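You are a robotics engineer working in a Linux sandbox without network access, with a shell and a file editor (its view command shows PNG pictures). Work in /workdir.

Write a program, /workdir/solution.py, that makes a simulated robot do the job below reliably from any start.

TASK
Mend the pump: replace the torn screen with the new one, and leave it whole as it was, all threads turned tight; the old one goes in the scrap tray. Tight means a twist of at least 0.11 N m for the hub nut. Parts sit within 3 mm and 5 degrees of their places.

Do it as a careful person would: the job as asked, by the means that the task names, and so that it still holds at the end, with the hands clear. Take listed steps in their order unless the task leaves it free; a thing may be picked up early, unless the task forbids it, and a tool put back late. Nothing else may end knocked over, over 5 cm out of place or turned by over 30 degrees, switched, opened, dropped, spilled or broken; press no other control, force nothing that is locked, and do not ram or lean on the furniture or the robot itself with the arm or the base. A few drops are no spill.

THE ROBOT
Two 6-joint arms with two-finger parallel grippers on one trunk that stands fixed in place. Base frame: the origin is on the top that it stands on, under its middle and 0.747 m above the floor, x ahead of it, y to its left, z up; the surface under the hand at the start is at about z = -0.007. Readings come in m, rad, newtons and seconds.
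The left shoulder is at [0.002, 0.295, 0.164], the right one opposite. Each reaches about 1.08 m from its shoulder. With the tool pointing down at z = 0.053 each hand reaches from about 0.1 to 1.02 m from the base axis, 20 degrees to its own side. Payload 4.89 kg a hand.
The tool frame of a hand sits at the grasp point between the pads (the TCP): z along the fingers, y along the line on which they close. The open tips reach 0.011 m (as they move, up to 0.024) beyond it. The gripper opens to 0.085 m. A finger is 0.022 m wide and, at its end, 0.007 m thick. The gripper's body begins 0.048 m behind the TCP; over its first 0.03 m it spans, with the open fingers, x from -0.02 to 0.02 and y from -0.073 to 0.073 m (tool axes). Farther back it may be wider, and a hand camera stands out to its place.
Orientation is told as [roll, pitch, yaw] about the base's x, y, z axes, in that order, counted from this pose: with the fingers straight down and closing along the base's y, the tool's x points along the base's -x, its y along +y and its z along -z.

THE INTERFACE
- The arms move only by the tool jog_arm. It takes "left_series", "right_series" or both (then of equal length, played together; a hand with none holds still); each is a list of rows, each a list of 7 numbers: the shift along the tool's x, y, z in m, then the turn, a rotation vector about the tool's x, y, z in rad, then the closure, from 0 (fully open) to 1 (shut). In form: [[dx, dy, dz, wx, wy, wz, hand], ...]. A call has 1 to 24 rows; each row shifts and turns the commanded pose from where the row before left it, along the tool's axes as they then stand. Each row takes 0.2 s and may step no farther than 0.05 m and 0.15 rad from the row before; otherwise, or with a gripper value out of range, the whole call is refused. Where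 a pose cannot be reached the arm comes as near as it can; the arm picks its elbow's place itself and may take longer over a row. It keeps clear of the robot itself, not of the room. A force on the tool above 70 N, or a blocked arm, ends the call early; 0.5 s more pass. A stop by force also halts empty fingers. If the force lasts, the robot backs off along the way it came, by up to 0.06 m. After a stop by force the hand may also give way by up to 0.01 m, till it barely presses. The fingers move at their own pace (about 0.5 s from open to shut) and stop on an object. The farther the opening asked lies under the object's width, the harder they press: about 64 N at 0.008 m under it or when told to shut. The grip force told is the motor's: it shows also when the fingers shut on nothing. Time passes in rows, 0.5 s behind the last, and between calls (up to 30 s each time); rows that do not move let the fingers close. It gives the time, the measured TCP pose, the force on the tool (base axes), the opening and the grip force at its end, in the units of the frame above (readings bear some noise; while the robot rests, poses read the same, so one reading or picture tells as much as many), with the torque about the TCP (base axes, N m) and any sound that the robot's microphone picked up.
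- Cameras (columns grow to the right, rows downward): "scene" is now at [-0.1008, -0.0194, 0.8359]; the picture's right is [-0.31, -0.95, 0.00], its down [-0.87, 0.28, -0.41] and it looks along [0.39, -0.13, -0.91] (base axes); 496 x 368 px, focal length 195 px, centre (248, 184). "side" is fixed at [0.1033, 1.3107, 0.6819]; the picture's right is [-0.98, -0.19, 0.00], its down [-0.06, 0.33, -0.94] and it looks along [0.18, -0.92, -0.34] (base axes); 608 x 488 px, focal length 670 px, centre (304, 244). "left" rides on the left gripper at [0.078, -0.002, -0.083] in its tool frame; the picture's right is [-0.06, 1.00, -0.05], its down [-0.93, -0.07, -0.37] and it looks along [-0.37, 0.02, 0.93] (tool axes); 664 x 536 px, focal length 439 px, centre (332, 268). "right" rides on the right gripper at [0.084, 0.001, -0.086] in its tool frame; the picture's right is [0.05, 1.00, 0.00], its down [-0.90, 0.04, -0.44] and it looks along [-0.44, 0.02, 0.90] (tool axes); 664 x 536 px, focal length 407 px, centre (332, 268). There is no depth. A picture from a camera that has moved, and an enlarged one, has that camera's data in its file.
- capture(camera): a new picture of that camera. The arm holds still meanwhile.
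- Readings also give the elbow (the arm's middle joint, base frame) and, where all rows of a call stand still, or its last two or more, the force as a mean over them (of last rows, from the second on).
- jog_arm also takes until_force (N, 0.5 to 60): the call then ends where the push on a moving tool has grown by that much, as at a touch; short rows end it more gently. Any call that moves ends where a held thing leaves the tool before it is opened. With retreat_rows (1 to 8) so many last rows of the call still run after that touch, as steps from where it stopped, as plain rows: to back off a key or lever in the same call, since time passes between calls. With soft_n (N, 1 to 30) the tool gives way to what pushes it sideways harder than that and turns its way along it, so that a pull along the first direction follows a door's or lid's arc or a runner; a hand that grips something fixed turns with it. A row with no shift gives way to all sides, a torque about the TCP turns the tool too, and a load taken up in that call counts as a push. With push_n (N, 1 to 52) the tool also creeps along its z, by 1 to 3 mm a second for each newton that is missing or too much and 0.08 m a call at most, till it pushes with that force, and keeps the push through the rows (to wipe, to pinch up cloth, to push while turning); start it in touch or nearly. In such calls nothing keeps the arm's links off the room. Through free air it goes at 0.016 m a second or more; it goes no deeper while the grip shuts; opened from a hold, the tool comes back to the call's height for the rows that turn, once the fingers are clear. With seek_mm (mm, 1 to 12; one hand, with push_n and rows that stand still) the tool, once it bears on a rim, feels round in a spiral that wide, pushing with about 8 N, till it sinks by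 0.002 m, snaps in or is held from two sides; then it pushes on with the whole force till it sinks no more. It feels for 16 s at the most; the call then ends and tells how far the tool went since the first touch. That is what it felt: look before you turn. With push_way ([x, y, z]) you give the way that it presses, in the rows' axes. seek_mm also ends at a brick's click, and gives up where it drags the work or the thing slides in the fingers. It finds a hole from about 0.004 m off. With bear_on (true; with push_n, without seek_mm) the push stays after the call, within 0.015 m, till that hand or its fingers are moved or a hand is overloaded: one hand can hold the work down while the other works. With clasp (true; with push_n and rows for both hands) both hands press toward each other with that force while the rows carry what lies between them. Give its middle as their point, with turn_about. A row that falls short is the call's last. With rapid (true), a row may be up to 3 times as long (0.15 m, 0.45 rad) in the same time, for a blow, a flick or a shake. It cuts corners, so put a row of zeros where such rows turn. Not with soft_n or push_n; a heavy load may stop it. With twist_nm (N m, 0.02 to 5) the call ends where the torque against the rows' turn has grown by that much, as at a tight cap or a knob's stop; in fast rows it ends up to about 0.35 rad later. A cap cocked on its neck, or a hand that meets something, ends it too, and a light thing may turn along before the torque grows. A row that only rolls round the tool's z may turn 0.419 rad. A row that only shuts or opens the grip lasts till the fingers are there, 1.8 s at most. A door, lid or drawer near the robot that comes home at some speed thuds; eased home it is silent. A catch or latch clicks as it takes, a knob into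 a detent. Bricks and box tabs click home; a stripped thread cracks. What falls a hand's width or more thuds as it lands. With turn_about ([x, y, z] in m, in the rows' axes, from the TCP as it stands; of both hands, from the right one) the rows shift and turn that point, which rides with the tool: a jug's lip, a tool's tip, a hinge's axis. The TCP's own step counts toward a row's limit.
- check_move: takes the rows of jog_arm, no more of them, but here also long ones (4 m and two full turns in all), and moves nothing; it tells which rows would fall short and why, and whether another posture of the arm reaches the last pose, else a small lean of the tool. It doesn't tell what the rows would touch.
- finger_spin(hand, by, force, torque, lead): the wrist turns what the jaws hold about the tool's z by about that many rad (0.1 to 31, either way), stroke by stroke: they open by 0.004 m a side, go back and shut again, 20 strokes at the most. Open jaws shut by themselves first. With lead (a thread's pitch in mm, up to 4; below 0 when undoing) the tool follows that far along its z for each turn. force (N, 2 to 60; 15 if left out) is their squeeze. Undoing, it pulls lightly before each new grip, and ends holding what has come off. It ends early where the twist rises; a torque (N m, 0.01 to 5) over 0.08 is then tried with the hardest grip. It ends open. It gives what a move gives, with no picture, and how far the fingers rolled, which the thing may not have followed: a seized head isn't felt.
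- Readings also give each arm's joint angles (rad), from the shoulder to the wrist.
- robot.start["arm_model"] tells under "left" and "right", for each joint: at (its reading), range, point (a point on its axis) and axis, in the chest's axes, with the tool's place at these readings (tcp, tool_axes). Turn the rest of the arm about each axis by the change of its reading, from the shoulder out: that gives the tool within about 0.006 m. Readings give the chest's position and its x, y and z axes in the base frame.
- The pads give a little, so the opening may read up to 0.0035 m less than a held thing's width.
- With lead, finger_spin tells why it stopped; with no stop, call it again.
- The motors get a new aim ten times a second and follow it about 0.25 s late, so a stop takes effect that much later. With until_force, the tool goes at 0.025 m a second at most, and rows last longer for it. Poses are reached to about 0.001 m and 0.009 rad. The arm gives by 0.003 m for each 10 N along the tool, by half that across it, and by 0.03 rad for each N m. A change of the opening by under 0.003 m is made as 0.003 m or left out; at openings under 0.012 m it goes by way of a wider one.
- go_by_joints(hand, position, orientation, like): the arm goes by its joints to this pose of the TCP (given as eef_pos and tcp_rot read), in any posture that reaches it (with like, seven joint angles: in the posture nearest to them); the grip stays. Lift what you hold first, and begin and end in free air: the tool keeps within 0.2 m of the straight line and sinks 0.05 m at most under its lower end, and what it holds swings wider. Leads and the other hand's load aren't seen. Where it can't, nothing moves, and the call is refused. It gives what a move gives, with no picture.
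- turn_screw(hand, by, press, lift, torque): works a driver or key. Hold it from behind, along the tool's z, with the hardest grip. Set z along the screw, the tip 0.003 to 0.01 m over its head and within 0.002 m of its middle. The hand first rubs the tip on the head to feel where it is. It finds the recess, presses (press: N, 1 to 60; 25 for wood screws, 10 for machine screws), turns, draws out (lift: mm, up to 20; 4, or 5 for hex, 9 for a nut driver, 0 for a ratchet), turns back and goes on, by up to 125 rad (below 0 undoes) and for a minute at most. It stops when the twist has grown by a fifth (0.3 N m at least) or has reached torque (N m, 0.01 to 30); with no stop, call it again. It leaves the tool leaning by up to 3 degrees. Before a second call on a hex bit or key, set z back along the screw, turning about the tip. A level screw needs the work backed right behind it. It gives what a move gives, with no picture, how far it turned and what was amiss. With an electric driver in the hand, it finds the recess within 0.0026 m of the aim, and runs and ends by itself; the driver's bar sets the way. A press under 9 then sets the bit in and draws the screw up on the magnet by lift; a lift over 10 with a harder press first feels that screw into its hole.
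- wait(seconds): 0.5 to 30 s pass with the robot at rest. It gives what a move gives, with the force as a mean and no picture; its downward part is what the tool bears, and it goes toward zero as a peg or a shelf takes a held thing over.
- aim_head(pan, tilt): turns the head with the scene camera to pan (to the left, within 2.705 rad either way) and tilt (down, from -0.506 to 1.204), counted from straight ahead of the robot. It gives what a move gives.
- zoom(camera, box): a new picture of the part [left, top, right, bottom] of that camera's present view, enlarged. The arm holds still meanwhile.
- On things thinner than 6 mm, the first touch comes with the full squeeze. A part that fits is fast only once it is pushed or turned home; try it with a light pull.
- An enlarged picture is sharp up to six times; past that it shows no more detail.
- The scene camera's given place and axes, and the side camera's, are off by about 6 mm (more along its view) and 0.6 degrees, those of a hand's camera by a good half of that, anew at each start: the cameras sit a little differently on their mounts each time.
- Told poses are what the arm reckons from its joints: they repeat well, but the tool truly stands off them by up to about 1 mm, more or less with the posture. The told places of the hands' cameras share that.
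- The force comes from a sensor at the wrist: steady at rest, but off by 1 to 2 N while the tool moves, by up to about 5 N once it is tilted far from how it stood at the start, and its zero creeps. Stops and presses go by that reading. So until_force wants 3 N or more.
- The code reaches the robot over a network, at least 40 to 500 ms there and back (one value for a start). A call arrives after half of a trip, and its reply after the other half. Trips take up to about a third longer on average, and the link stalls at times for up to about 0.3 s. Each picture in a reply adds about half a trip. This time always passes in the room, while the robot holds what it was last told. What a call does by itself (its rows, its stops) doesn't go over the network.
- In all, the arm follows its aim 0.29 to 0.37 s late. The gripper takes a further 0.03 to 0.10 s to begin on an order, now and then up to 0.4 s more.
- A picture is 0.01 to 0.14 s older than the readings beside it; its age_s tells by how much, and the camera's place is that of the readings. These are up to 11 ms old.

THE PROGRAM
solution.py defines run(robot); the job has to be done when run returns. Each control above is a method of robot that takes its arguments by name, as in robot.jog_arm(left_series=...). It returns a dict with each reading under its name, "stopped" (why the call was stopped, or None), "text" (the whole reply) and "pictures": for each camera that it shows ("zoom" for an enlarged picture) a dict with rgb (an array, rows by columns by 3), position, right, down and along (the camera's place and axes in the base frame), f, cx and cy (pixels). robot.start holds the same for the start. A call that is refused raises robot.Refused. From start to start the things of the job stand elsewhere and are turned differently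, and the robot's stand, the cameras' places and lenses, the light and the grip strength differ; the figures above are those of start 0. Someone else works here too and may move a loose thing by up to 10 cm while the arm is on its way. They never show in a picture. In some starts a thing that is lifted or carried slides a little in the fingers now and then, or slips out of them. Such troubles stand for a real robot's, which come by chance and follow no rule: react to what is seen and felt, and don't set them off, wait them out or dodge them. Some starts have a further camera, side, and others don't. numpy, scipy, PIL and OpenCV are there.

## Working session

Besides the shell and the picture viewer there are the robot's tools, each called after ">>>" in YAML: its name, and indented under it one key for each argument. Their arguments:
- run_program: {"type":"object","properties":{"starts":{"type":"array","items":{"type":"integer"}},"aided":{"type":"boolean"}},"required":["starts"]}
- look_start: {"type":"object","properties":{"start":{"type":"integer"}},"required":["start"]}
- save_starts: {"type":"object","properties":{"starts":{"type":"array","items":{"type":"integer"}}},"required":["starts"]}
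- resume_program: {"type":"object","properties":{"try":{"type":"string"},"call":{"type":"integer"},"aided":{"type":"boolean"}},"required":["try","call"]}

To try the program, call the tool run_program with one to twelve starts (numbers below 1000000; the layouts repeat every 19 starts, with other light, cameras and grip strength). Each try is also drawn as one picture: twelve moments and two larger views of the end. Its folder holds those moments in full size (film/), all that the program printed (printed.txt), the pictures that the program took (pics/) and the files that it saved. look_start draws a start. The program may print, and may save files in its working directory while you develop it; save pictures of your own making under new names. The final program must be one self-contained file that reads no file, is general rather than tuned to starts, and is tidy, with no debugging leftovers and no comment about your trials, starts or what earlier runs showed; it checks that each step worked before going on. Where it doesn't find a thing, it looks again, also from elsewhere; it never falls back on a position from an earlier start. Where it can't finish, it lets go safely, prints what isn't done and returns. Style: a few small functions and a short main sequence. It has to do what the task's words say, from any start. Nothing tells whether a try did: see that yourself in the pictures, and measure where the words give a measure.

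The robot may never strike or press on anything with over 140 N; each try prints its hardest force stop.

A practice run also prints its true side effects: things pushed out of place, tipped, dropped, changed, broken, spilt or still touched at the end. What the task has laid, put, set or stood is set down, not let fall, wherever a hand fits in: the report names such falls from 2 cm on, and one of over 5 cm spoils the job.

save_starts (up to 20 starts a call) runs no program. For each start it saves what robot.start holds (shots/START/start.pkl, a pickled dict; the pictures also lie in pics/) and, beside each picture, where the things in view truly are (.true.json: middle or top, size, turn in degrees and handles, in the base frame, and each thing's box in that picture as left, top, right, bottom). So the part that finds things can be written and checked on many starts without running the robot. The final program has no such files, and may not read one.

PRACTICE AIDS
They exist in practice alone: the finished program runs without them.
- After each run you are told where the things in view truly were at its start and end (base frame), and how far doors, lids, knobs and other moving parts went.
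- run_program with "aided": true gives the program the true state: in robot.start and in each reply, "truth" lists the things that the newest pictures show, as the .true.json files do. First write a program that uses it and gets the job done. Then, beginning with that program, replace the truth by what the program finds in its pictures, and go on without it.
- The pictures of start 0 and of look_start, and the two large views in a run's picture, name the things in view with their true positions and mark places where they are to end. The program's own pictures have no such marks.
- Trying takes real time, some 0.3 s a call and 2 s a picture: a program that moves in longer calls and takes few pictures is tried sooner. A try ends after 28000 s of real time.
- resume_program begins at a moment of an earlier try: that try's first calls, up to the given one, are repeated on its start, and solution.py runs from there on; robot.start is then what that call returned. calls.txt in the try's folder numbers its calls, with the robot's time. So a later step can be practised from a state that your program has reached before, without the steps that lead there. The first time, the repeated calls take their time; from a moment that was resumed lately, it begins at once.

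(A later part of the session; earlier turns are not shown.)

View /workdir/m_scene0.png

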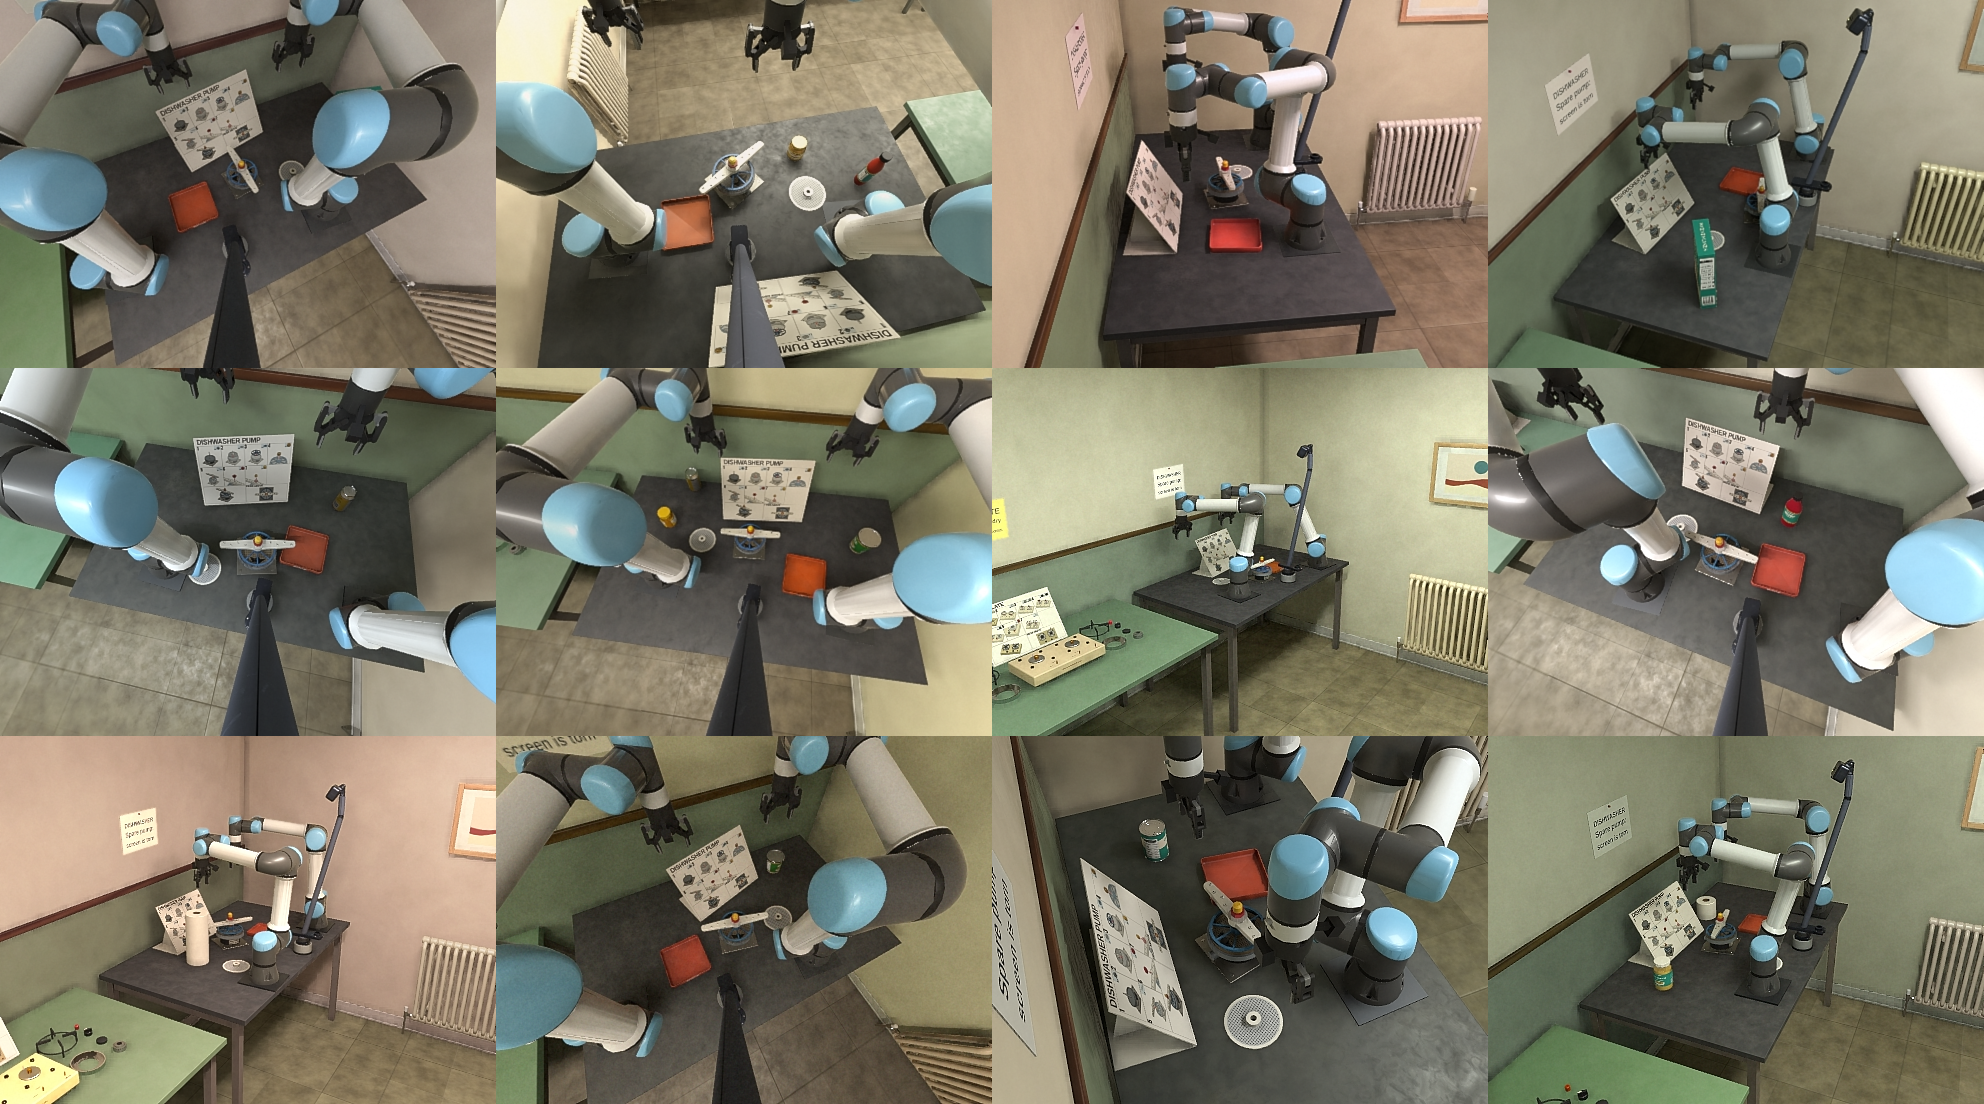

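```bash
cd /workdir; cat > tab.py <<'E'
import json,pickle,sys,glob
for s in range(19):
    T={}
    for f in glob.glob(f'shots/{s}/pics/*.true.json'):
        for t in json.load(open(f))['things']: T[t['name']]=t
    S=pickle.load(open(f'shots/{s}/start.pkl','rb'))
    print('==',s,S['left_eef_pos'],S['right_eef_pos'],S.get('head pan, tilt'), [ (c,p['f']) for c,p in S['pictures'].items()], S['arm_model']['left']['point'][0],S['arm_model']['right']['point'][0],S['pictures']['scene']['position'])
    for t in T.values():
        if t['name'] in('filter guard','bearing ring','torn screen','spindle cap'): continue
        print('   ',t['name'].ljust(14),t.get('centre',t.get('top')),t['size'],t['yaw'],t.get('foot_top_z'))
E
python3 tab.py
```

```text
== 0 [0.5593, 0.0429, 0.3411] [0.5194, -0.3883, 0.3543] [-0.316, 1.147] [('scene', 194.6), ('right', 407.1), ('left', 439.0), ('side', 670.4)] [0.06, 0.42, 0.0] [0.06, -0.42, 0.0] [-0.1008 -0.0194  0.8359]
    pump housing   [0.295, -0.122, 0.07] [0.152, 0.153, 0.154] -169.0 [-0.007, 0.147]
    new screen     [0.256, -0.363, 0.001] [0.127, 0.127, 0.017] 129.0 [-0.007, 0.01]
    spray arm      [0.295, -0.121, 0.11] [0.256, 0.044, 0.019] -169.0 [0.101, 0.12]
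    hub nut        [0.295, -0.121, 0.128] [0.032, 0.032, 0.014] -169.0 [0.12, 0.135]
    scrap tray     [0.231, 0.128, -0.003] [0.174, 0.174] -84.0 None
    leaflet        [0.563, -0.075, 0.128] [0.429, 0.197, 0.271] -73.0 [-0.007, 0.263]
    cereal box     [0.381, -0.657, 0.133] [0.19, 0.06, 0.28] -99.0 [-0.007, 0.273]
== 1 [0.5998, 0.3047, 0.3681] [0.3708, -0.1144, 0.4468] [-0.08, 1.168] [('scene', 230.7), ('right', 486.9), ('left', 467.6), ('side', 670.4)] [0.06, 0.42, 0.0] [0.06, -0.42, 0.0] [-0.0996 -0.0048  0.8346]
    pump housing   [0.275, 0.004, 0.085] [0.169, 0.171, 0.172] 128.0 [-0.002, 0.171]
    new screen     [0.203, -0.276, 0.008] [0.142, 0.142, 0.019] -150.0 [-0.002, 0.017]
    spray arm      [0.275, 0.005, 0.129] [0.285, 0.049, 0.021] 128.0 [0.119, 0.14]
    hub nut        [0.275, 0.005, 0.151] [0.036, 0.036, 0.016] -162.0 [0.143, 0.158]
    scrap tray     [0.124, 0.187, 0.002] [0.174, 0.174] 94.0 None
    honey jar      [0.379, -0.256, 0.046] [0.068, 0.068, 0.095] -110.0 [-0.002, 0.093]
== 2 [0.4697, 0.583, 0.3903] [0.4746, -0.0147, 0.4221] None [('scene', 505.5), ('right', 473.6), ('left', 397.8), ('side', 670.4)] [0.06, 0.42, 0.0] [0.06, -0.42, 0.0] [0.4778 1.8692 1.0666]
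    pump housing   [0.314, 0.101, 0.077] [0.156, 0.158, 0.159] -83.0 [-0.002, 0.157]
    new screen     [0.237, -0.111, 0.007] [0.13, 0.13, 0.018] 121.0 [-0.002, 0.015]
    spray arm      [0.313, 0.101, 0.119] [0.263, 0.045, 0.019] -83.0 [0.109, 0.128]
    hub nut        [0.313, 0.101, 0.137] [0.033, 0.033, 0.015] -83.0 [0.129, 0.144]
    scrap tray     [0.307, 0.382, 0.002] [0.174, 0.174] -97.0 None
    leaflet        [0.594, 0.241, 0.124] [0.398, 0.183, 0.252] -95.0 [-0.002, 0.249]
== 3 [0.6529, 0.2816, 0.2718] [0.6532, -0.2819, 0.2724] None [('scene', 505.5), ('right', 406.2), ('left', 463.0), ('side', 670.4)] [0.06, 0.42, 0.0] [0.06, -0.42, 0.0] [-0.2445  1.9288  1.5166]
    pump housing   [0.181, 0.167, 0.075] [0.148, 0.15, 0.151] -76.0 [0.0, 0.151]
    new screen     [0.343, 0.41, 0.008] [0.124, 0.124, 0.017] 55.0 [0.0, 0.017]
    spray arm      [0.18, 0.167, 0.115] [0.25, 0.043, 0.019] -76.0 [0.106, 0.124]
    hub nut        [0.18, 0.167, 0.132] [0.031, 0.031, 0.014] -76.0 [0.125, 0.139]
    scrap tray     [0.329, -0.032, 0.004] [0.174, 0.174] -94.0 None
    leaflet        [0.627, 0.364, 0.123] [0.39, 0.179, 0.246] -101.0 [0.0, 0.246]
== 4 [0.4798, 0.291, 0.4374] [0.3773, -0.0917, 0.4397] [0.271, 1.206] [('scene', 204.4), ('right', 451.3), ('left', 479.1), ('side', 670.4)] [0.06, 0.42, 0.0] [0.06, -0.42, 0.0] [-0.1045  0.0154  0.8324]
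    pump housing   [0.192, 0.061, 0.077] [0.169, 0.171, 0.172] -74.0 [-0.009, 0.163]
    new screen     [0.078, 0.261, 0.0] [0.142, 0.142, 0.019] -19.0 [-0.009, 0.01]
    spray arm      [0.191, 0.061, 0.122] [0.285, 0.049, 0.021] -74.0 [0.111, 0.132]
    hub nut        [0.191, 0.061, 0.143] [0.036, 0.036, 0.016] -130.0 [0.135, 0.151]
    scrap tray     [0.273, -0.133, -0.005] [0.174, 0.174] -92.0 None
    leaflet        [0.525, 0.204, 0.117] [0.4, 0.184, 0.253] -72.0 [-0.009, 0.244]
== 5 [0.4894, 0.274, 0.3156] [0.518, -0.2163, 0.3466] [0.211, 1.178] [('scene', 187.6), ('right', 432.3), ('left', 485.4), ('side', 670.4)] [0.06, 0.42, 0.0] [0.06, -0.42, 0.0] [-0.1016  0.0125  0.834 ]
    pump housing   [0.289, 0.062, 0.076] [0.152, 0.154, 0.155] -82.0 [-0.002, 0.153]
    new screen     [0.262, 0.293, 0.007] [0.128, 0.128, 0.017] 145.0 [-0.002, 0.015]
    spray arm      [0.288, 0.062, 0.116] [0.257, 0.044, 0.019] -82.0 [0.107, 0.126]
    hub nut        [0.288, 0.062, 0.134] [0.032, 0.032, 0.014] 9.0 [0.127, 0.141]
    scrap tray     [0.181, -0.212, 0.002] [0.174, 0.174] -90.0 None
    soda can       [0.562, 0.424, 0.059] [0.066, 0.066, 0.122] 76.0 [-0.002, 0.12]
    leaflet        [0.526, 0.04, 0.125] [0.402, 0.185, 0.254] -80.0 [-0.002, 0.252]
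    honey jar      [0.322, 0.482, 0.046] [0.068, 0.068, 0.095] 118.0 [-0.002, 0.093]
    instant noodle cup [0.39, -0.455, 0.048] [0.098, 0.098, 0.1] 178.0 [-0.002, 0.099]
== 6 [0.474, 0.5257, 0.3269] [0.5595, 0.04, 0.3152] None [('scene', 505.5), ('right', 402.6), ('left', 462.6), ('side', 670.4)] [0.06, 0.42, 0.0] [0.06, -0.42, 0.0] [-2.0688  2.5517  1.1956]
    pump housing   [0.154, 0.099, 0.07] [0.149, 0.15, 0.151] -89.0 [-0.005, 0.146]
    new screen     [0.321, 0.325, 0.003] [0.124, 0.124, 0.017] -47.0 [-0.005, 0.011]
    spray arm      [0.153, 0.099, 0.11] [0.251, 0.043, 0.019] -89.0 [0.101, 0.119]
    scrap tray     [0.252, -0.121, -0.001] [0.174, 0.174] -82.0 None
    leaflet        [0.56, 0.138, 0.121] [0.4, 0.183, 0.253] -77.0 [-0.005, 0.247]
== 7 [0.4348, 0.6114, 0.3938] [0.4737, 0.0272, 0.414] [0.244, 1.138] [('scene', 219.6), ('right', 428.3), ('left', 424.7), ('side', 670.4)] [0.06, 0.42, 0.0] [0.06, -0.42, 0.0] [-0.0989  0.0152  0.8365]
    pump housing   [0.225, 0.152, 0.083] [0.168, 0.17, 0.171] -100.0 [-0.002, 0.169]
    new screen     [0.327, 0.367, 0.007] [0.141, 0.141, 0.019] 142.0 [-0.002, 0.016]
    spray arm      [0.224, 0.153, 0.128] [0.284, 0.048, 0.021] -100.0 [0.117, 0.138]
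    hub nut        [0.224, 0.153, 0.149] [0.036, 0.036, 0.016] 88.0 [0.141, 0.157]
    scrap tray     [0.232, -0.075, 0.002] [0.174, 0.174] -94.0 None
    ketchup bottle [0.464, -0.083, 0.093] [0.068, 0.048, 0.19] -114.0 [-0.002, 0.188]
    leaflet        [0.606, 0.227, 0.124] [0.4, 0.183, 0.253] -101.0 [-0.002, 0.25]
== 8 [0.5005, 0.2534, 0.3864] [0.5291, -0.1875, 0.3869] None [('scene', 505.5), ('right', 406.6), ('left', 472.8), ('side', 670.4)] [0.06, 0.42, 0.0] [0.06, -0.42, 0.0] [-0.82    2.5182  1.176 ]
    pump housing   [0.424, 0.078, 0.079] [0.171, 0.173, 0.174] -127.0 [-0.008, 0.166]
    new screen     [0.25, 0.347, 0.001] [0.143, 0.143, 0.019] -32.0 [-0.008, 0.011]
    spray arm      [0.423, 0.079, 0.124] [0.289, 0.049, 0.021] -127.0 [0.114, 0.135]
    hub nut        [0.423, 0.079, 0.146] [0.036, 0.036, 0.016] 50.0 [0.138, 0.154]
    scrap tray     [0.293, -0.149, -0.004] [0.174, 0.174] -92.0 None
    paper towel roll [0.465, 0.383, 0.131] [0.12, 0.12, 0.279] -133.0 [-0.008, 0.271]
    leaflet        [0.677, 0.157, 0.119] [0.403, 0.185, 0.254] -95.0 [-0.008, 0.246]
== 9 [0.4742, 0.0245, 0.3882] [0.4915, -0.3703, 0.3938] [-0.347, 1.087] [('scene', 187.5), ('right', 409.4), ('left', 451.4), ('side', 670.4)] [0.06, 0.42, 0.0] [0.06, -0.42, 0.0] [-0.0973 -0.0227  0.8398]
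    pump housing   [0.264, -0.115, 0.084] [0.171, 0.173, 0.174] -96.0 [-0.003, 0.171]
    new screen     [0.274, -0.34, 0.006] [0.143, 0.143, 0.019] 175.0 [-0.003, 0.016]
    spray arm      [0.263, -0.115, 0.129] [0.289, 0.049, 0.021] -96.0 [0.119, 0.14]
    hub nut        [0.263, -0.115, 0.151] [0.036, 0.036, 0.016] 63.0 [0.143, 0.159]
    scrap tray     [0.214, 0.141, 0.001] [0.174, 0.174] -82.0 None
    leaflet        [0.552, -0.117, 0.126] [0.411, 0.188, 0.259] -66.0 [-0.003, 0.256]
    instant noodle cup [0.586, -0.455, 0.047] [0.098, 0.098, 0.1] -58.0 [-0.003, 0.097]
== 10 [0.3869, 0.5127, 0.3727] [0.3867, 0.0328, 0.3353] None [('scene', 505.5), ('right', 471.8), ('left', 473.9), ('side', 670.4)] [0.06, 0.42, 0.0] [0.06, -0.42, 0.0] [0.6385 0.8961 1.1159]
    pump housing   [0.337, 0.184, 0.082] [0.17, 0.172, 0.173] -78.0 [-0.004, 0.168]
    new screen     [0.388, 0.402, 0.005] [0.142, 0.142, 0.019] 133.0 [-0.004, 0.015]
    spray arm      [0.336, 0.184, 0.127] [0.286, 0.049, 0.021] -78.0 [0.116, 0.138]
    hub nut        [0.336, 0.184, 0.149] [0.036, 0.036, 0.016] -134.0 [0.141, 0.157]
    scrap tray     [0.244, -0.046, 0.008] [0.18, 0.18, 0.025] -99.0 [-0.004, 0.021]
    leaflet        [0.614, 0.186, 0.13] [0.426, 0.195, 0.269] -95.0 [-0.004, 0.265]
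    chickpeas can  [0.428, -0.246, 0.051] [0.075, 0.075, 0.11] -88.0 [-0.004, 0.106]
== 11 [0.4402, 0.348, 0.4076] [0.4727, -0.0492, 0.3913] None [('scene', 505.5), ('right', 429.8), ('left', 503.1), ('side', 670.4)] [0.06, 0.42, 0.0] [0.06, -0.42, 0.0] [-0.5572  2.1727  1.3346]
    pump housing   [0.389, 0.15, 0.078] [0.171, 0.173, 0.174] -81.0 [-0.009, 0.165]
    new screen     [0.109, 0.222, 0.0] [0.143, 0.143, 0.019] 29.0 [-0.009, 0.01]
    spray arm      [0.388, 0.149, 0.123] [0.288, 0.049, 0.021] -81.0 [0.113, 0.134]
    hub nut        [0.388, 0.149, 0.146] [0.036, 0.036, 0.016] -101.0 [0.138, 0.154]
    scrap tray     [0.277, -0.106, 0.003] [0.18, 0.18, 0.025] -88.0 [-0.009, 0.016]
    toilet paper roll [0.599, -0.119, 0.041] [0.11, 0.11, 0.1] 123.0 [-0.009, 0.091]
    leaflet        [0.646, 0.247, 0.125] [0.424, 0.194, 0.268] -93.0 [-0.009, 0.258]
    applesauce jar [0.481, 0.572, 0.061] [0.084, 0.084, 0.14] -177.0 [-0.009, 0.131]
== 12 [0.4397, 0.1788, 0.4424] [0.5142, -0.2245, 0.3943] None [('scene', 505.5), ('right', 497.1), ('left', 399.9), ('side', 670.4)] [0.06, 0.42, 0.0] [0.06, -0.42, 0.0] [0.4386 1.2647 1.0061]
    pump housing   [0.292, 0.032, 0.078] [0.161, 0.163, 0.164] -106.0 [-0.004, 0.16]
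    new screen     [0.375, 0.31, 0.005] [0.135, 0.135, 0.018] -170.0 [-0.004, 0.014]
    spray arm      [0.291, 0.033, 0.121] [0.271, 0.046, 0.02] -106.0 [0.111, 0.131]
    hub nut        [0.291, 0.033, 0.141] [0.034, 0.034, 0.015] -7.0 [0.133, 0.148]
    scrap tray     [0.21, -0.155, 0.0] [0.174, 0.174] -98.0 None
    applesauce jar [0.444, -0.243, 0.066] [0.084, 0.084, 0.14] 64.0 [-0.004, 0.136]
    cereal box     [0.414, -0.492, 0.136] [0.19, 0.06, 0.28] -150.0 [-0.004, 0.276]
    leaflet        [0.579, 0.088, 0.124] [0.404, 0.185, 0.255] -97.0 [-0.004, 0.251]
== 13 [0.5596, 0.0407, 0.3366] [0.4374, -0.3503, 0.4137] [-0.23, 1.112] [('scene', 194.3), ('right', 462.0), ('left', 492.0), ('side', 670.4)] [0.06, 0.42, 0.0] [0.06, -0.42, 0.0] [-0.097  -0.0148  0.838 ]
    pump housing   [0.283, -0.129, 0.071] [0.154, 0.156, 0.157] -44.0 [-0.007, 0.15]
    new screen     [0.245, -0.36, 0.002] [0.129, 0.129, 0.017] -174.0 [-0.007, 0.01]
    spray arm      [0.282, -0.13, 0.112] [0.26, 0.044, 0.019] -44.0 [0.103, 0.122]
    hub nut        [0.282, -0.13, 0.13] [0.033, 0.033, 0.014] -44.0 [0.123, 0.137]
    scrap tray     [0.257, 0.177, -0.003] [0.174, 0.174] -88.0 None
    leaflet        [0.509, -0.101, 0.126] [0.421, 0.193, 0.266] -92.0 [-0.007, 0.259]
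    ketchup bottle [0.671, 0.242, 0.088] [0.068, 0.048, 0.19] -175.0 [-0.007, 0.183]
== 14 [0.5514, 0.5824, 0.3362] [0.3872, 0.0308, 0.3294] [0.311, 1.143] [('scene', 232.0), ('right', 477.8), ('left', 403.1), ('side', 670.4)] [0.06, 0.42, 0.0] [0.06, -0.42, 0.0] [-0.1004  0.0192  0.8362]
    pump housing   [0.279, 0.149, 0.079] [0.156, 0.157, 0.158] -92.0 [0.0, 0.158]
    new screen     [0.293, 0.398, 0.009] [0.13, 0.13, 0.017] -100.0 [0.0, 0.018]
    spray arm      [0.278, 0.149, 0.121] [0.262, 0.045, 0.019] -92.0 [0.111, 0.13]
    hub nut        [0.278, 0.149, 0.141] [0.033, 0.033, 0.015] 165.0 [0.133, 0.148]
    scrap tray     [0.228, -0.136, 0.013] [0.18, 0.18, 0.025] -89.0 [0.0, 0.025]
    water bottle   [0.474, -0.074, 0.1] [0.062, 0.062, 0.2] 178.0 [0.0, 0.2]
    leaflet        [0.525, 0.275, 0.127] [0.403, 0.185, 0.255] -75.0 [0.0, 0.255]
== 15 [0.3738, 0.1061, 0.4489] [0.5737, -0.408, 0.3586] None [('scene', 505.5), ('right', 397.9), ('left', 450.9), ('side', 670.4)] [0.06, 0.42, 0.0] [0.06, -0.42, 0.0] [-0.2678  1.8059  1.4115]
    pump housing   [0.315, -0.096, 0.086] [0.169, 0.172, 0.173] -63.0 [-0.001, 0.172]
    new screen     [0.301, -0.335, 0.009] [0.142, 0.142, 0.019] 57.0 [-0.001, 0.018]
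    spray arm      [0.314, -0.096, 0.131] [0.286, 0.049, 0.021] -63.0 [0.12, 0.141]
    hub nut        [0.314, -0.096, 0.15] [0.036, 0.036, 0.016] -63.0 [0.142, 0.158]
    scrap tray     [0.238, 0.157, 0.003] [0.174, 0.174] -94.0 None
    leaflet        [0.574, -0.122, 0.126] [0.402, 0.184, 0.254] -102.0 [-0.001, 0.253]
== 16 [0.4938, 0.3858, 0.4412] [0.4676, -0.0818, 0.3477] [0.208, 1.127] [('scene', 218.4), ('right', 420.0), ('left', 401.7)] [0.06, 0.42, 0.0] [0.06, -0.42, 0.0] [-0.0976  0.0131  0.8372]
    pump housing   [0.244, 0.114, 0.073] [0.161, 0.163, 0.164] -161.0 [-0.009, 0.154]
    new screen     [0.287, 0.382, 0.0] [0.135, 0.135, 0.018] -96.0 [-0.009, 0.009]
    spray arm      [0.243, 0.114, 0.115] [0.271, 0.046, 0.02] -161.0 [0.105, 0.125]
    hub nut        [0.243, 0.114, 0.136] [0.034, 0.034, 0.015] 113.0 [0.129, 0.144]
    scrap tray     [0.288, -0.162, 0.003] [0.18, 0.18, 0.025] -83.0 [-0.009, 0.016]
    leaflet        [0.576, 0.173, 0.126] [0.429, 0.197, 0.271] -103.0 [-0.009, 0.262]
    instant noodle cup [0.505, 0.556, 0.041] [0.098, 0.098, 0.1] -82.0 [-0.009, 0.091]
== 17 [0.5544, 0.4969, 0.3699] [0.3881, -0.0076, 0.4449] None [('scene', 505.5), ('right', 434.4), ('left', 416.9), ('side', 670.4)] [0.06, 0.42, 0.0] [0.06, -0.42, 0.0] [-1.0029  2.6439  0.9818]
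    pump housing   [0.369, 0.107, 0.08] [0.167, 0.17, 0.171] -117.0 [-0.005, 0.165]
    new screen     [0.23, -0.105, 0.004] [0.14, 0.14, 0.019] -169.0 [-0.005, 0.013]
    spray arm      [0.368, 0.107, 0.124] [0.283, 0.048, 0.021] -117.0 [0.114, 0.135]
    hub nut        [0.368, 0.107, 0.146] [0.036, 0.036, 0.016] 174.0 [0.138, 0.154]
    scrap tray     [0.259, 0.408, -0.001] [0.174, 0.174] -85.0 None
    soda can       [0.575, 0.464, 0.056] [0.066, 0.066, 0.122] -2.0 [-0.005, 0.117]
    leaflet        [0.589, 0.099, 0.123] [0.407, 0.187, 0.257] -92.0 [-0.005, 0.252]
== 18 [0.604, 0.3104, 0.3708] [0.5298, -0.1841, 0.3721] [0.159, 1.141] [('scene', 208.7), ('right', 478.5), ('left', 481.3), ('side', 670.4)] [0.06, 0.42, 0.0] [0.06, -0.42, 0.0] [-0.0982  0.0099  0.8362]
    pump housing   [0.254, 0.06, 0.074] [0.15, 0.152, 0.153] -75.0 [-0.002, 0.151]
    new screen     [0.187, 0.269, 0.006] [0.126, 0.126, 0.017] -51.0 [-0.002, 0.015]
    spray arm      [0.253, 0.06, 0.114] [0.254, 0.043, 0.019] -75.0 [0.105, 0.124]
    hub nut        [0.253, 0.06, 0.132] [0.032, 0.032, 0.014] -75.0 [0.125, 0.139]
    scrap tray     [0.264, -0.176, 0.002] [0.174, 0.174] -92.0 None
    leaflet        [0.563, 0.188, 0.122] [0.394, 0.181, 0.249] -96.0 [-0.002, 0.247]
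```

View /workdir/m_scene1.png

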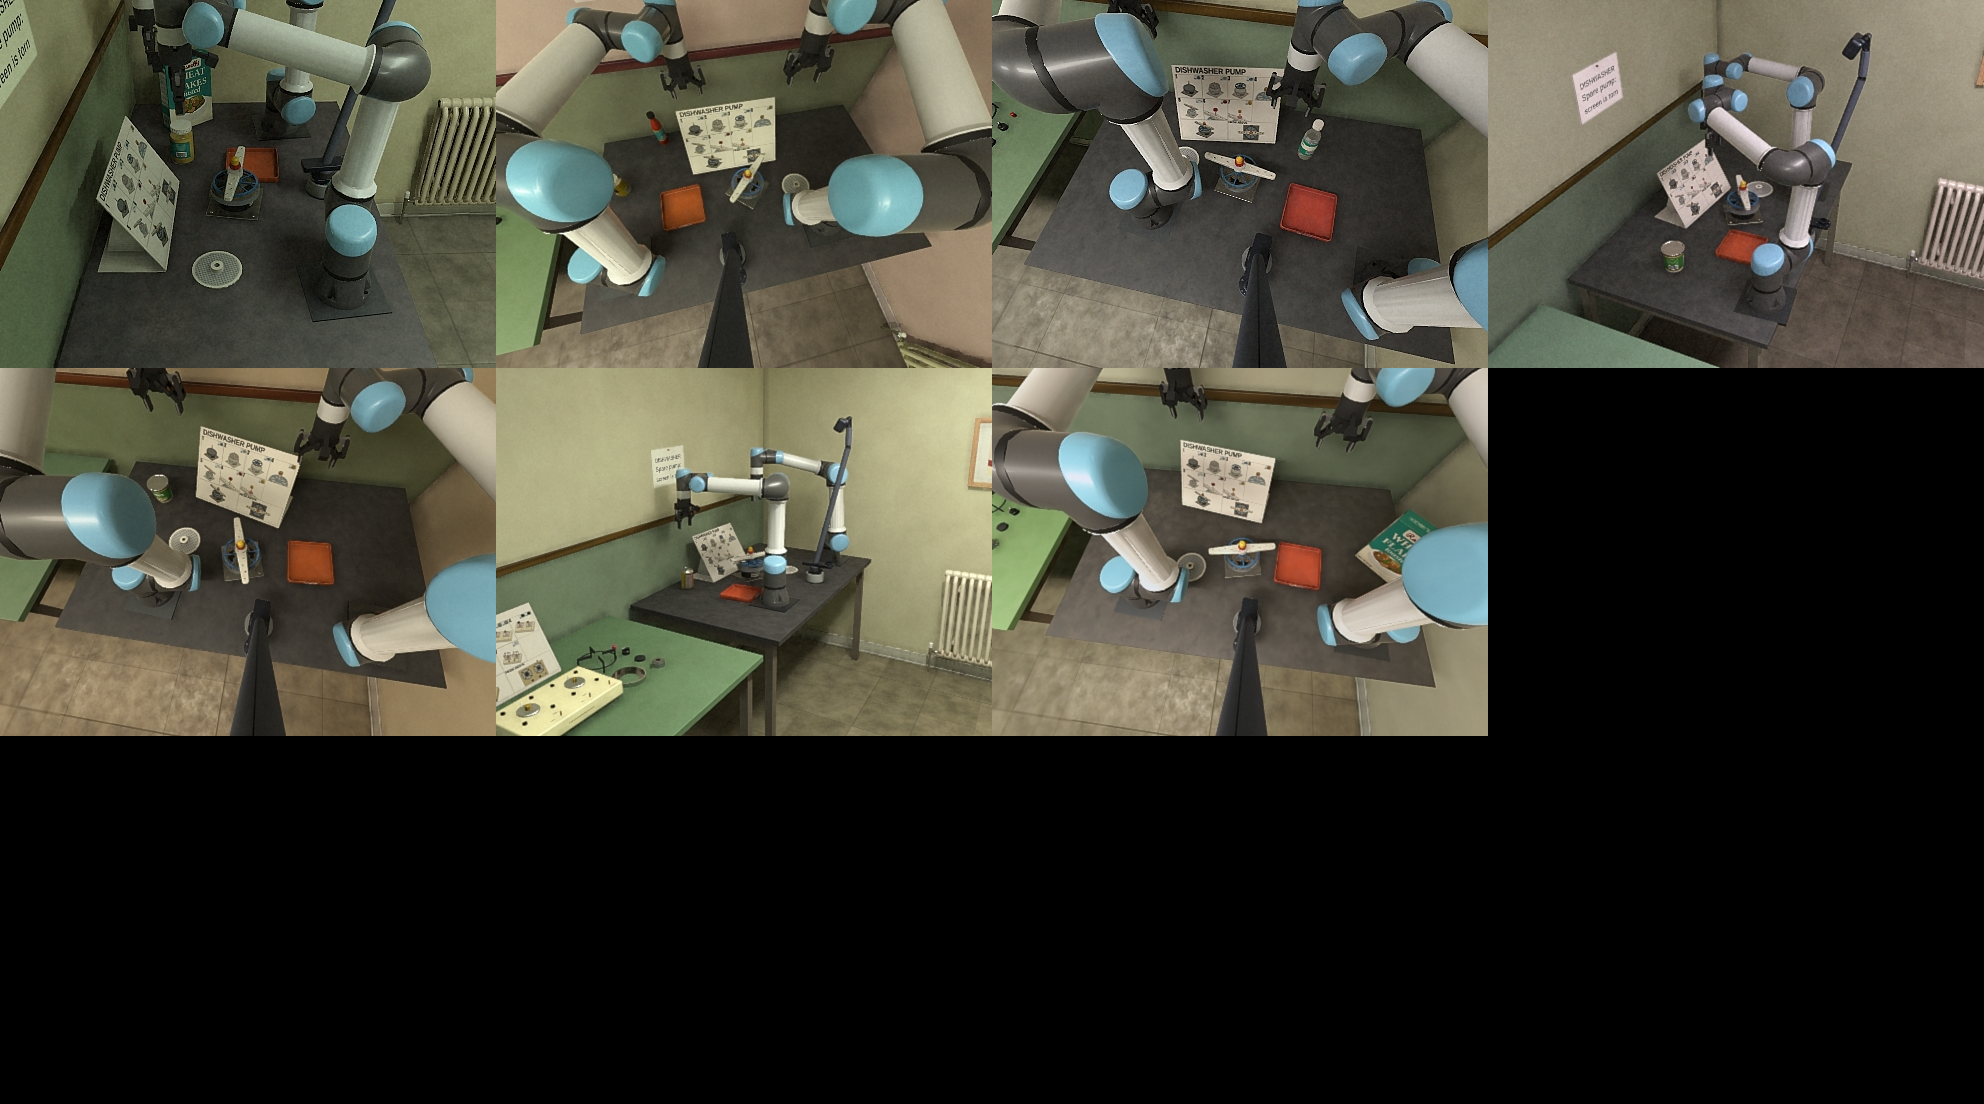

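```bash
cd /workdir; mkdir -p dev; cat > dev/lib0.py <<'E'
import numpy as np, pickle, time
from scipy.spatial.transform import Rotation as Rot
from PIL import Image
R0=np.diag([-1.,1,-1])
def rot(rpy): return Rot.from_euler('xyz',rpy).as_matrix()@R0
class Arm:
    def __init__(s,robot,side):
        s.robot,s.side,s.r=robot,side,robot.start; s.grip=1-s.r[side+'_width']/0.085; s.grip=min(1,max(0,s.grip))
    @property
    def pos(s): return np.array(s.r[s.side+'_eef_pos'])
    @property
    def R(s): return rot(s.r[s.side+'_tcp_rot'])
    def g(s,k): return s.r[s.side+'_'+k]
    def show(s,tag=''):
        print(tag,'t',s.r['clock'],'pos',s.g('eef_pos'),'rot',s.g('tcp_rot'),'F',s.g('contact_force'),'T',s.g('torque'),'w',s.g('width'),s.g('grasp_force'),'stop',s.r['stopped'])
    def jog(s,rows,**k):
        s.r=s.robot.jog_arm(**{s.side+'_series':[[float(x) for x in r] for r in rows]},**k); return s.r
    def rows(s,p,R=None,step=0.045,ang=0.14):
        R=s.R if R is None else R
        d=np.array(p)-s.pos; w=Rot.from_matrix(s.R.T@R).as_rotvec()
        n=max(1,int(np.ceil(max(np.linalg.norm(d)/step,np.linalg.norm(w)/ang))))
        rows=[];C=s.R
        for i in range(n):
            rows.append([*(C.T@d/n),*(w/n),s.grip]); C=C@Rot.from_rotvec(w/n).as_matrix()
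        return rows
    def move(s,p,R=None,step=0.045,**k):
        rows=s.rows(p,R,step)
        for i in range(0,len(rows),24):
            s.jog(rows[i:i+24],**k)
            if s.r['stopped']: break
        return s.r
    def width(s,w,n=1):
        s.grip=min(1,max(0,1-w/0.085)); return s.jog([[0,0,0,0,0,0,s.grip]]*n)
def truth(r,name):
    for t in r['truth'] if isinstance(r['truth'],list) else r['truth']['things']:
        if t['name']==name: return t
E
cat dev/lib0.py > solution.py; cat >> solution.py <<'E'
def run(robot):
    print(robot.start['truth'])
    print([a for a in dir(robot) if not a.startswith('_')])
    a=Arm(robot,'right')
    c=np.array(truth(robot.start,'spindle cap')['centre'])
    a.move([c[0],c[1],0.36],rot([0,0,0])); a.show()
    print(a.r['text']); print(a.r.keys(), a.r['pictures'].keys())
    r=robot.capture(camera='right'); print(r['text'], r.keys())
    a.move([c[0]+0.03,c[1],0.33],rot([0,-0.6,0.2])); a.show()
    r=robot.capture(camera='right')
    a.move([c[0],c[1],0.22],rot([0,0,0])); a.show()
    r=robot.capture(camera='right')
    a.move([c[0],c[1]-0.12,0.22],rot([0,0,1.57])); a.show()
    r=robot.capture(camera='right')
    R=Rot.from_euler('z',-1.57).as_matrix()@Rot.from_euler('y',1.0).as_matrix()@R0
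    a.move([c[0],c[1]-0.15,0.25],rot([0,0,0])); a.show()
    a.move([c[0],c[1]-0.15,0.25],rot([0,0,-1.57])); a.show()
    print(robot.check_move(right_series=a.rows([c[0],c[1]-0.15,0.1],R))['text'])
    a.move([c[0],c[1]-0.15,0.1],R); a.show()
    r=robot.capture(camera='right')
    r=robot.zoom(camera='right',box=[200,100,464,320]); print(r['text'],{k:v for k,v in r['pictures']['zoom'].items() if k!='rgb'},r['pictures']['zoom']['rgb'].shape)
E
```

```text
(no output)
```

>>> run_program:
  starts: [0]
  aided: true

```text
start 0: the program ran to its end; ended at 18 s after 14 calls; force stops 0; side effects: none; picture: runs/002_start0/film.png
truly, at the start (base frame, m): pump housing middle [0.295, -0.122, 0.07], turned -169.0 degrees; new screen middle [0.256, -0.363, 0.001], turned 129.0 degrees; filter guard middle [0.295, -0.121, 0.078], turned -169.0 degrees; bearing ring middle [0.295, -0.121, 0.094], turned -169.0 degrees; spray arm middle [0.295, -0.121, 0.11], turned -169.0 degrees; hub nut middle [0.295, -0.121, 0.128], turned -169.0 degrees; spindle cap middle [0.295, -0.121, 0.148], turned -169.0 degrees; torn screen middle [0.295, -0.121, 0.06], turned -169.0 degrees; scrap tray top [0.231, 0.128, -0.003], turned -84.0 degrees; leaflet middle [0.563, -0.075, 0.128], turned -73.0 degrees; cereal box middle [0.381, -0.657, 0.133], turned -99.0 degrees
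truly, at the end (base frame, m): pump housing middle [0.295, -0.122, 0.07], turned -169.0 degrees; new screen middle [0.256, -0.363, 0.001], turned 129.0 degrees; filter guard middle [0.295, -0.121, 0.078], turned -169.0 degrees; bearing ring middle [0.295, -0.121, 0.094], turned -169.0 degrees; spray arm middle [0.295, -0.121, 0.11], turned -169.0 degrees; hub nut middle [0.295, -0.121, 0.128], turned -169.0 degrees; spindle cap middle [0.295, -0.121, 0.148], turned -169.0 degrees; torn screen middle [0.295, -0.121, 0.06], turned -169.0 degrees; scrap tray top [0.231, 0.128, -0.003], turned -84.0 degrees; leaflet middle [0.563, -0.075, 0.128], turned -73.0 degrees; cereal box middle [0.381, -0.657, 0.133], turned -99.0 degrees; scrap tray middle [0.231, 0.128, 0.005], turned -84.0 degrees
, -0.01, -0.01]
left_width: 0.0851
left_grasp_force: 0.1
left_joint angles: [0.431, 0.284, 0.0, 1.257, 1.541, 1.571, 0.431]
left_elbow: [0.166, 0.364, 0.5718]
right_eef_pos: [0.2949, -0.121, 0.3598]
right_tcp_rot: [-0.003, -0.004, 0.002]
right_contact_force: [-0.8, 0.0, -0.2]
right_torque: [0.0, -0.12, 0.01]
right_width: 0.0851
right_grasp_force: 0.1
right_joint angles: [0.548, -0.321, 0.0, 1.805, 1.484, 1.574, 0.546]
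right_elbow: [-0.058, -0.4841, 0.5669]
right joints allow a turn about the tool's z of: [2.443, -3.491]
chest position: [-0.0001, 0.0001, 0.1642]
chest axes: [[1.0, 0.0, 0.0], [0.0, 1.0, 0.0], [0.0, 0.0, 1.0]]
head pan, tilt: [-0.316, 1.147]
dict_keys(['stopped', 'text', 'clock', 'left_eef_pos', 'left_tcp_rot', 'left_contact_force', 'left_torque', 'left_width', 'left_grasp_force', 'left_joint angles', 'left_elbow', 'right_eef_pos', 'right_tcp_rot', 'right_contact_force', 'right_torque', 'right_width', 'right_grasp_force', 'right_joint angles', 'right_elbow', "right joints allow a turn about the tool's z of", 'chest position', 'chest axes', 'head pan, tilt', 'truth', 'pictures']) dict_keys([])
taken dict_keys(['stopped', 'text', 'taken', 'truth', 'pictures'])
 t 4.2 pos [0.3252, -0.1208, 0.3297] rot [0.004, -0.599, 0.197] F [-1.8, -1.1, -0.9] T [0.13, -0.28, 0.04] w 0.0851 0.1 stop None
 t 6.2 pos [0.2942, -0.1212, 0.2202] rot [0.0, 0.004, -0.004] F [-0.2, -0.5, 0.7] T [0.06, -0.02, 0.01] w 0.0851 0.0 stop None
 t 9.5 pos [0.2957, -0.241, 0.2203] rot [-0.004, 0.0, 1.571] F [-0.2, 1.0, -0.3] T [-0.15, -0.02, 0.0] w 0.0851 0.0 stop None
 t 12.8 pos [0.2958, -0.2712, 0.2501] rot [-0.002, 0.0, 0.002] F [-0.8, 0.1, 0.0] T [-0.02, -0.12, 0.01] w 0.0851 0.1 stop None
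 t 15.9 pos [0.2947, -0.2706, 0.2501] rot [-0.003, 0.0, -1.571] F [-0.5, 0.2, -0.2] T [-0.03, -0.09, 0.01] w 0.0851 0.0 stop None
right hand would fall short: row 6, 7, 8 (row 6: the arm would meet the robot's body; short by 0.018 m and 0.122 rad; no clear posture reaches the last pose from here; it does with the tool turned by [0.0, 0.14, 0.227] rad about the base axes)
 t 18.0 pos [0.2951, -0.271, 0.1553] rot [0.004, 0.635, -1.567] F [-0.9, -0.4, -1.2] T [0.12, -0.07, -0.1] w 0.0851 0.1 stop None
2.44 times; it has an f, cx and cy of its own {'position': array([ 0.2962, -0.2539,  0.2749]), 'right': array([0.9987, 0.0395, 0.0314]), 'down': array([ 0.0444, -0.9832, -0.1768]), 'along': array([ 0.0238,  0.178 , -0.9838]), 'f': 991.9, 'cx': 332.0, 'cy': 409.3, 'age_s': 0.029} (536, 664, 3)
```

```bash
cd /workdir; ls runs/* runs/002_start0/pics; cat runs/002_start0/calls.txt; cut -c1-600 runs/002_start0/printed.txt | head -20
cat > dev/mont.py <<'E'
import sys
from PIL import Image
out=sys.argv[1]; cols=int(sys.argv[2]); sc=float(sys.argv[3]); ims=[Image.open(f).convert('RGB') for f in sys.argv[4:]]
ims=[i.resize((int(i.width*sc),int(i.height*sc))) for i in ims]
w=max(i.width for i in ims);h=max(i.height for i in ims)
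W=Image.new('RGB',(w*cols,h*((len(ims)+cols-1)//cols)))
for k,i in enumerate(ims): W.paste(i,((k%cols)*w,(k//cols)*h))
W.save(out)
E
python3 dev/mont.py m.png 3 1 runs/002_start0/pics/0[0-9][1-9]*.png runs/002_start0/pics/01*.png
```

```text
runs/002_start0:
calls.txt
film
film.png
pics
printed.txt
solution.py

runs/002_start0/pics:
000_left.json
000_left.png
000_right.json
000_right.png
000_scene.json
000_scene.png
000_side.json
000_side.png
002_right.json
002_right.png
004_right.json
004_right.png
007_right.json
007_right.png
009_right.json
009_right.png
016_right.json
016_right.png
017_zoom.json
017_zoom.png
1 2.3 s jog_arm
2 2.4 s capture
3 4.2 s jog_arm
4 4.3 s capture
5 6.2 s jog_arm
6 6.3 s capture
7 9.5 s jog_arm
8 9.6 s capture
9 12.8 s jog_arm
10 15.9 s jog_arm
11 16.0 s check_move
12 18.0 s jog_arm
13 18.1 s capture
14 18.2 s zoom
[{'name': 'pump housing', 'centre': [0.295, -0.122, 0.07], 'size': [0.152, 0.153, 0.154], 'yaw': -169.0, 'tilt': 0, 'foot_top_z': [-0.007, 0.147]}, {'name': 'new screen', 'centre': [0.256, -0.363, 0.001], 'size': [0.127, 0.127, 0.017], 'yaw': 129.0, 'tilt': 0, 'foot_top_z': [-0.007, 0.01]}, {'name': 'filter guard', 'centre': [0.295, -0.121, 0.078], 'size': [0.131, 0.131, 0.019], 'yaw': -169.0, 'tilt': 0, 'foot_top_z': [0.068, 0.087]}, {'name': 'bearing ring', 'centre': [0.295, -0.121, 0.094], 'size': [0.03, 0.03, 0.013], 'yaw': -169.0, 'tilt': 0, 'foot_top_z': [0.087, 0.101]}, {'name': 'spray 
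['Refused', 'start']
 t 2.3 pos [0.2949, -0.121, 0.3598] rot [-0.003, -0.004, 0.002] F [-0.8, 0.0, -0.2] T [0.0, -0.12, 0.01] w 0.0851 0.1 stop None
clock: 2.3
left_eef_pos: [0.5592, 0.0429, 0.341]
left_tcp_rot: [0.0, 0.0, 0.0]
left_contact_force: [-0.1, -0.1, 0.0]
left_torque: [0.01, -0.01, -0.01]
left_width: 0.0851
left_grasp_force: 0.1
left_joint angles: [0.431, 0.284, 0.0, 1.257, 1.541, 1.571, 0.431]
left_elbow: [0.166, 0.364, 0.5718]
right_eef_pos: [0.2949, -0.121, 0.3598]
right_tcp_rot: [-0.003, -0.004, 0.002]
right_contact_force: [-0.8, 0.0, -0.2]
right_torque: [0.0, -0.12, 0.01]
right_width: 0.0851
right_grasp_force: 0.1
right_joint angles: [0.548, -0.321, 0.0, 1.805, 1.484, 1.574, 0.546]
right_elbow: [-0.058, -0.4841, 0.5669]
```

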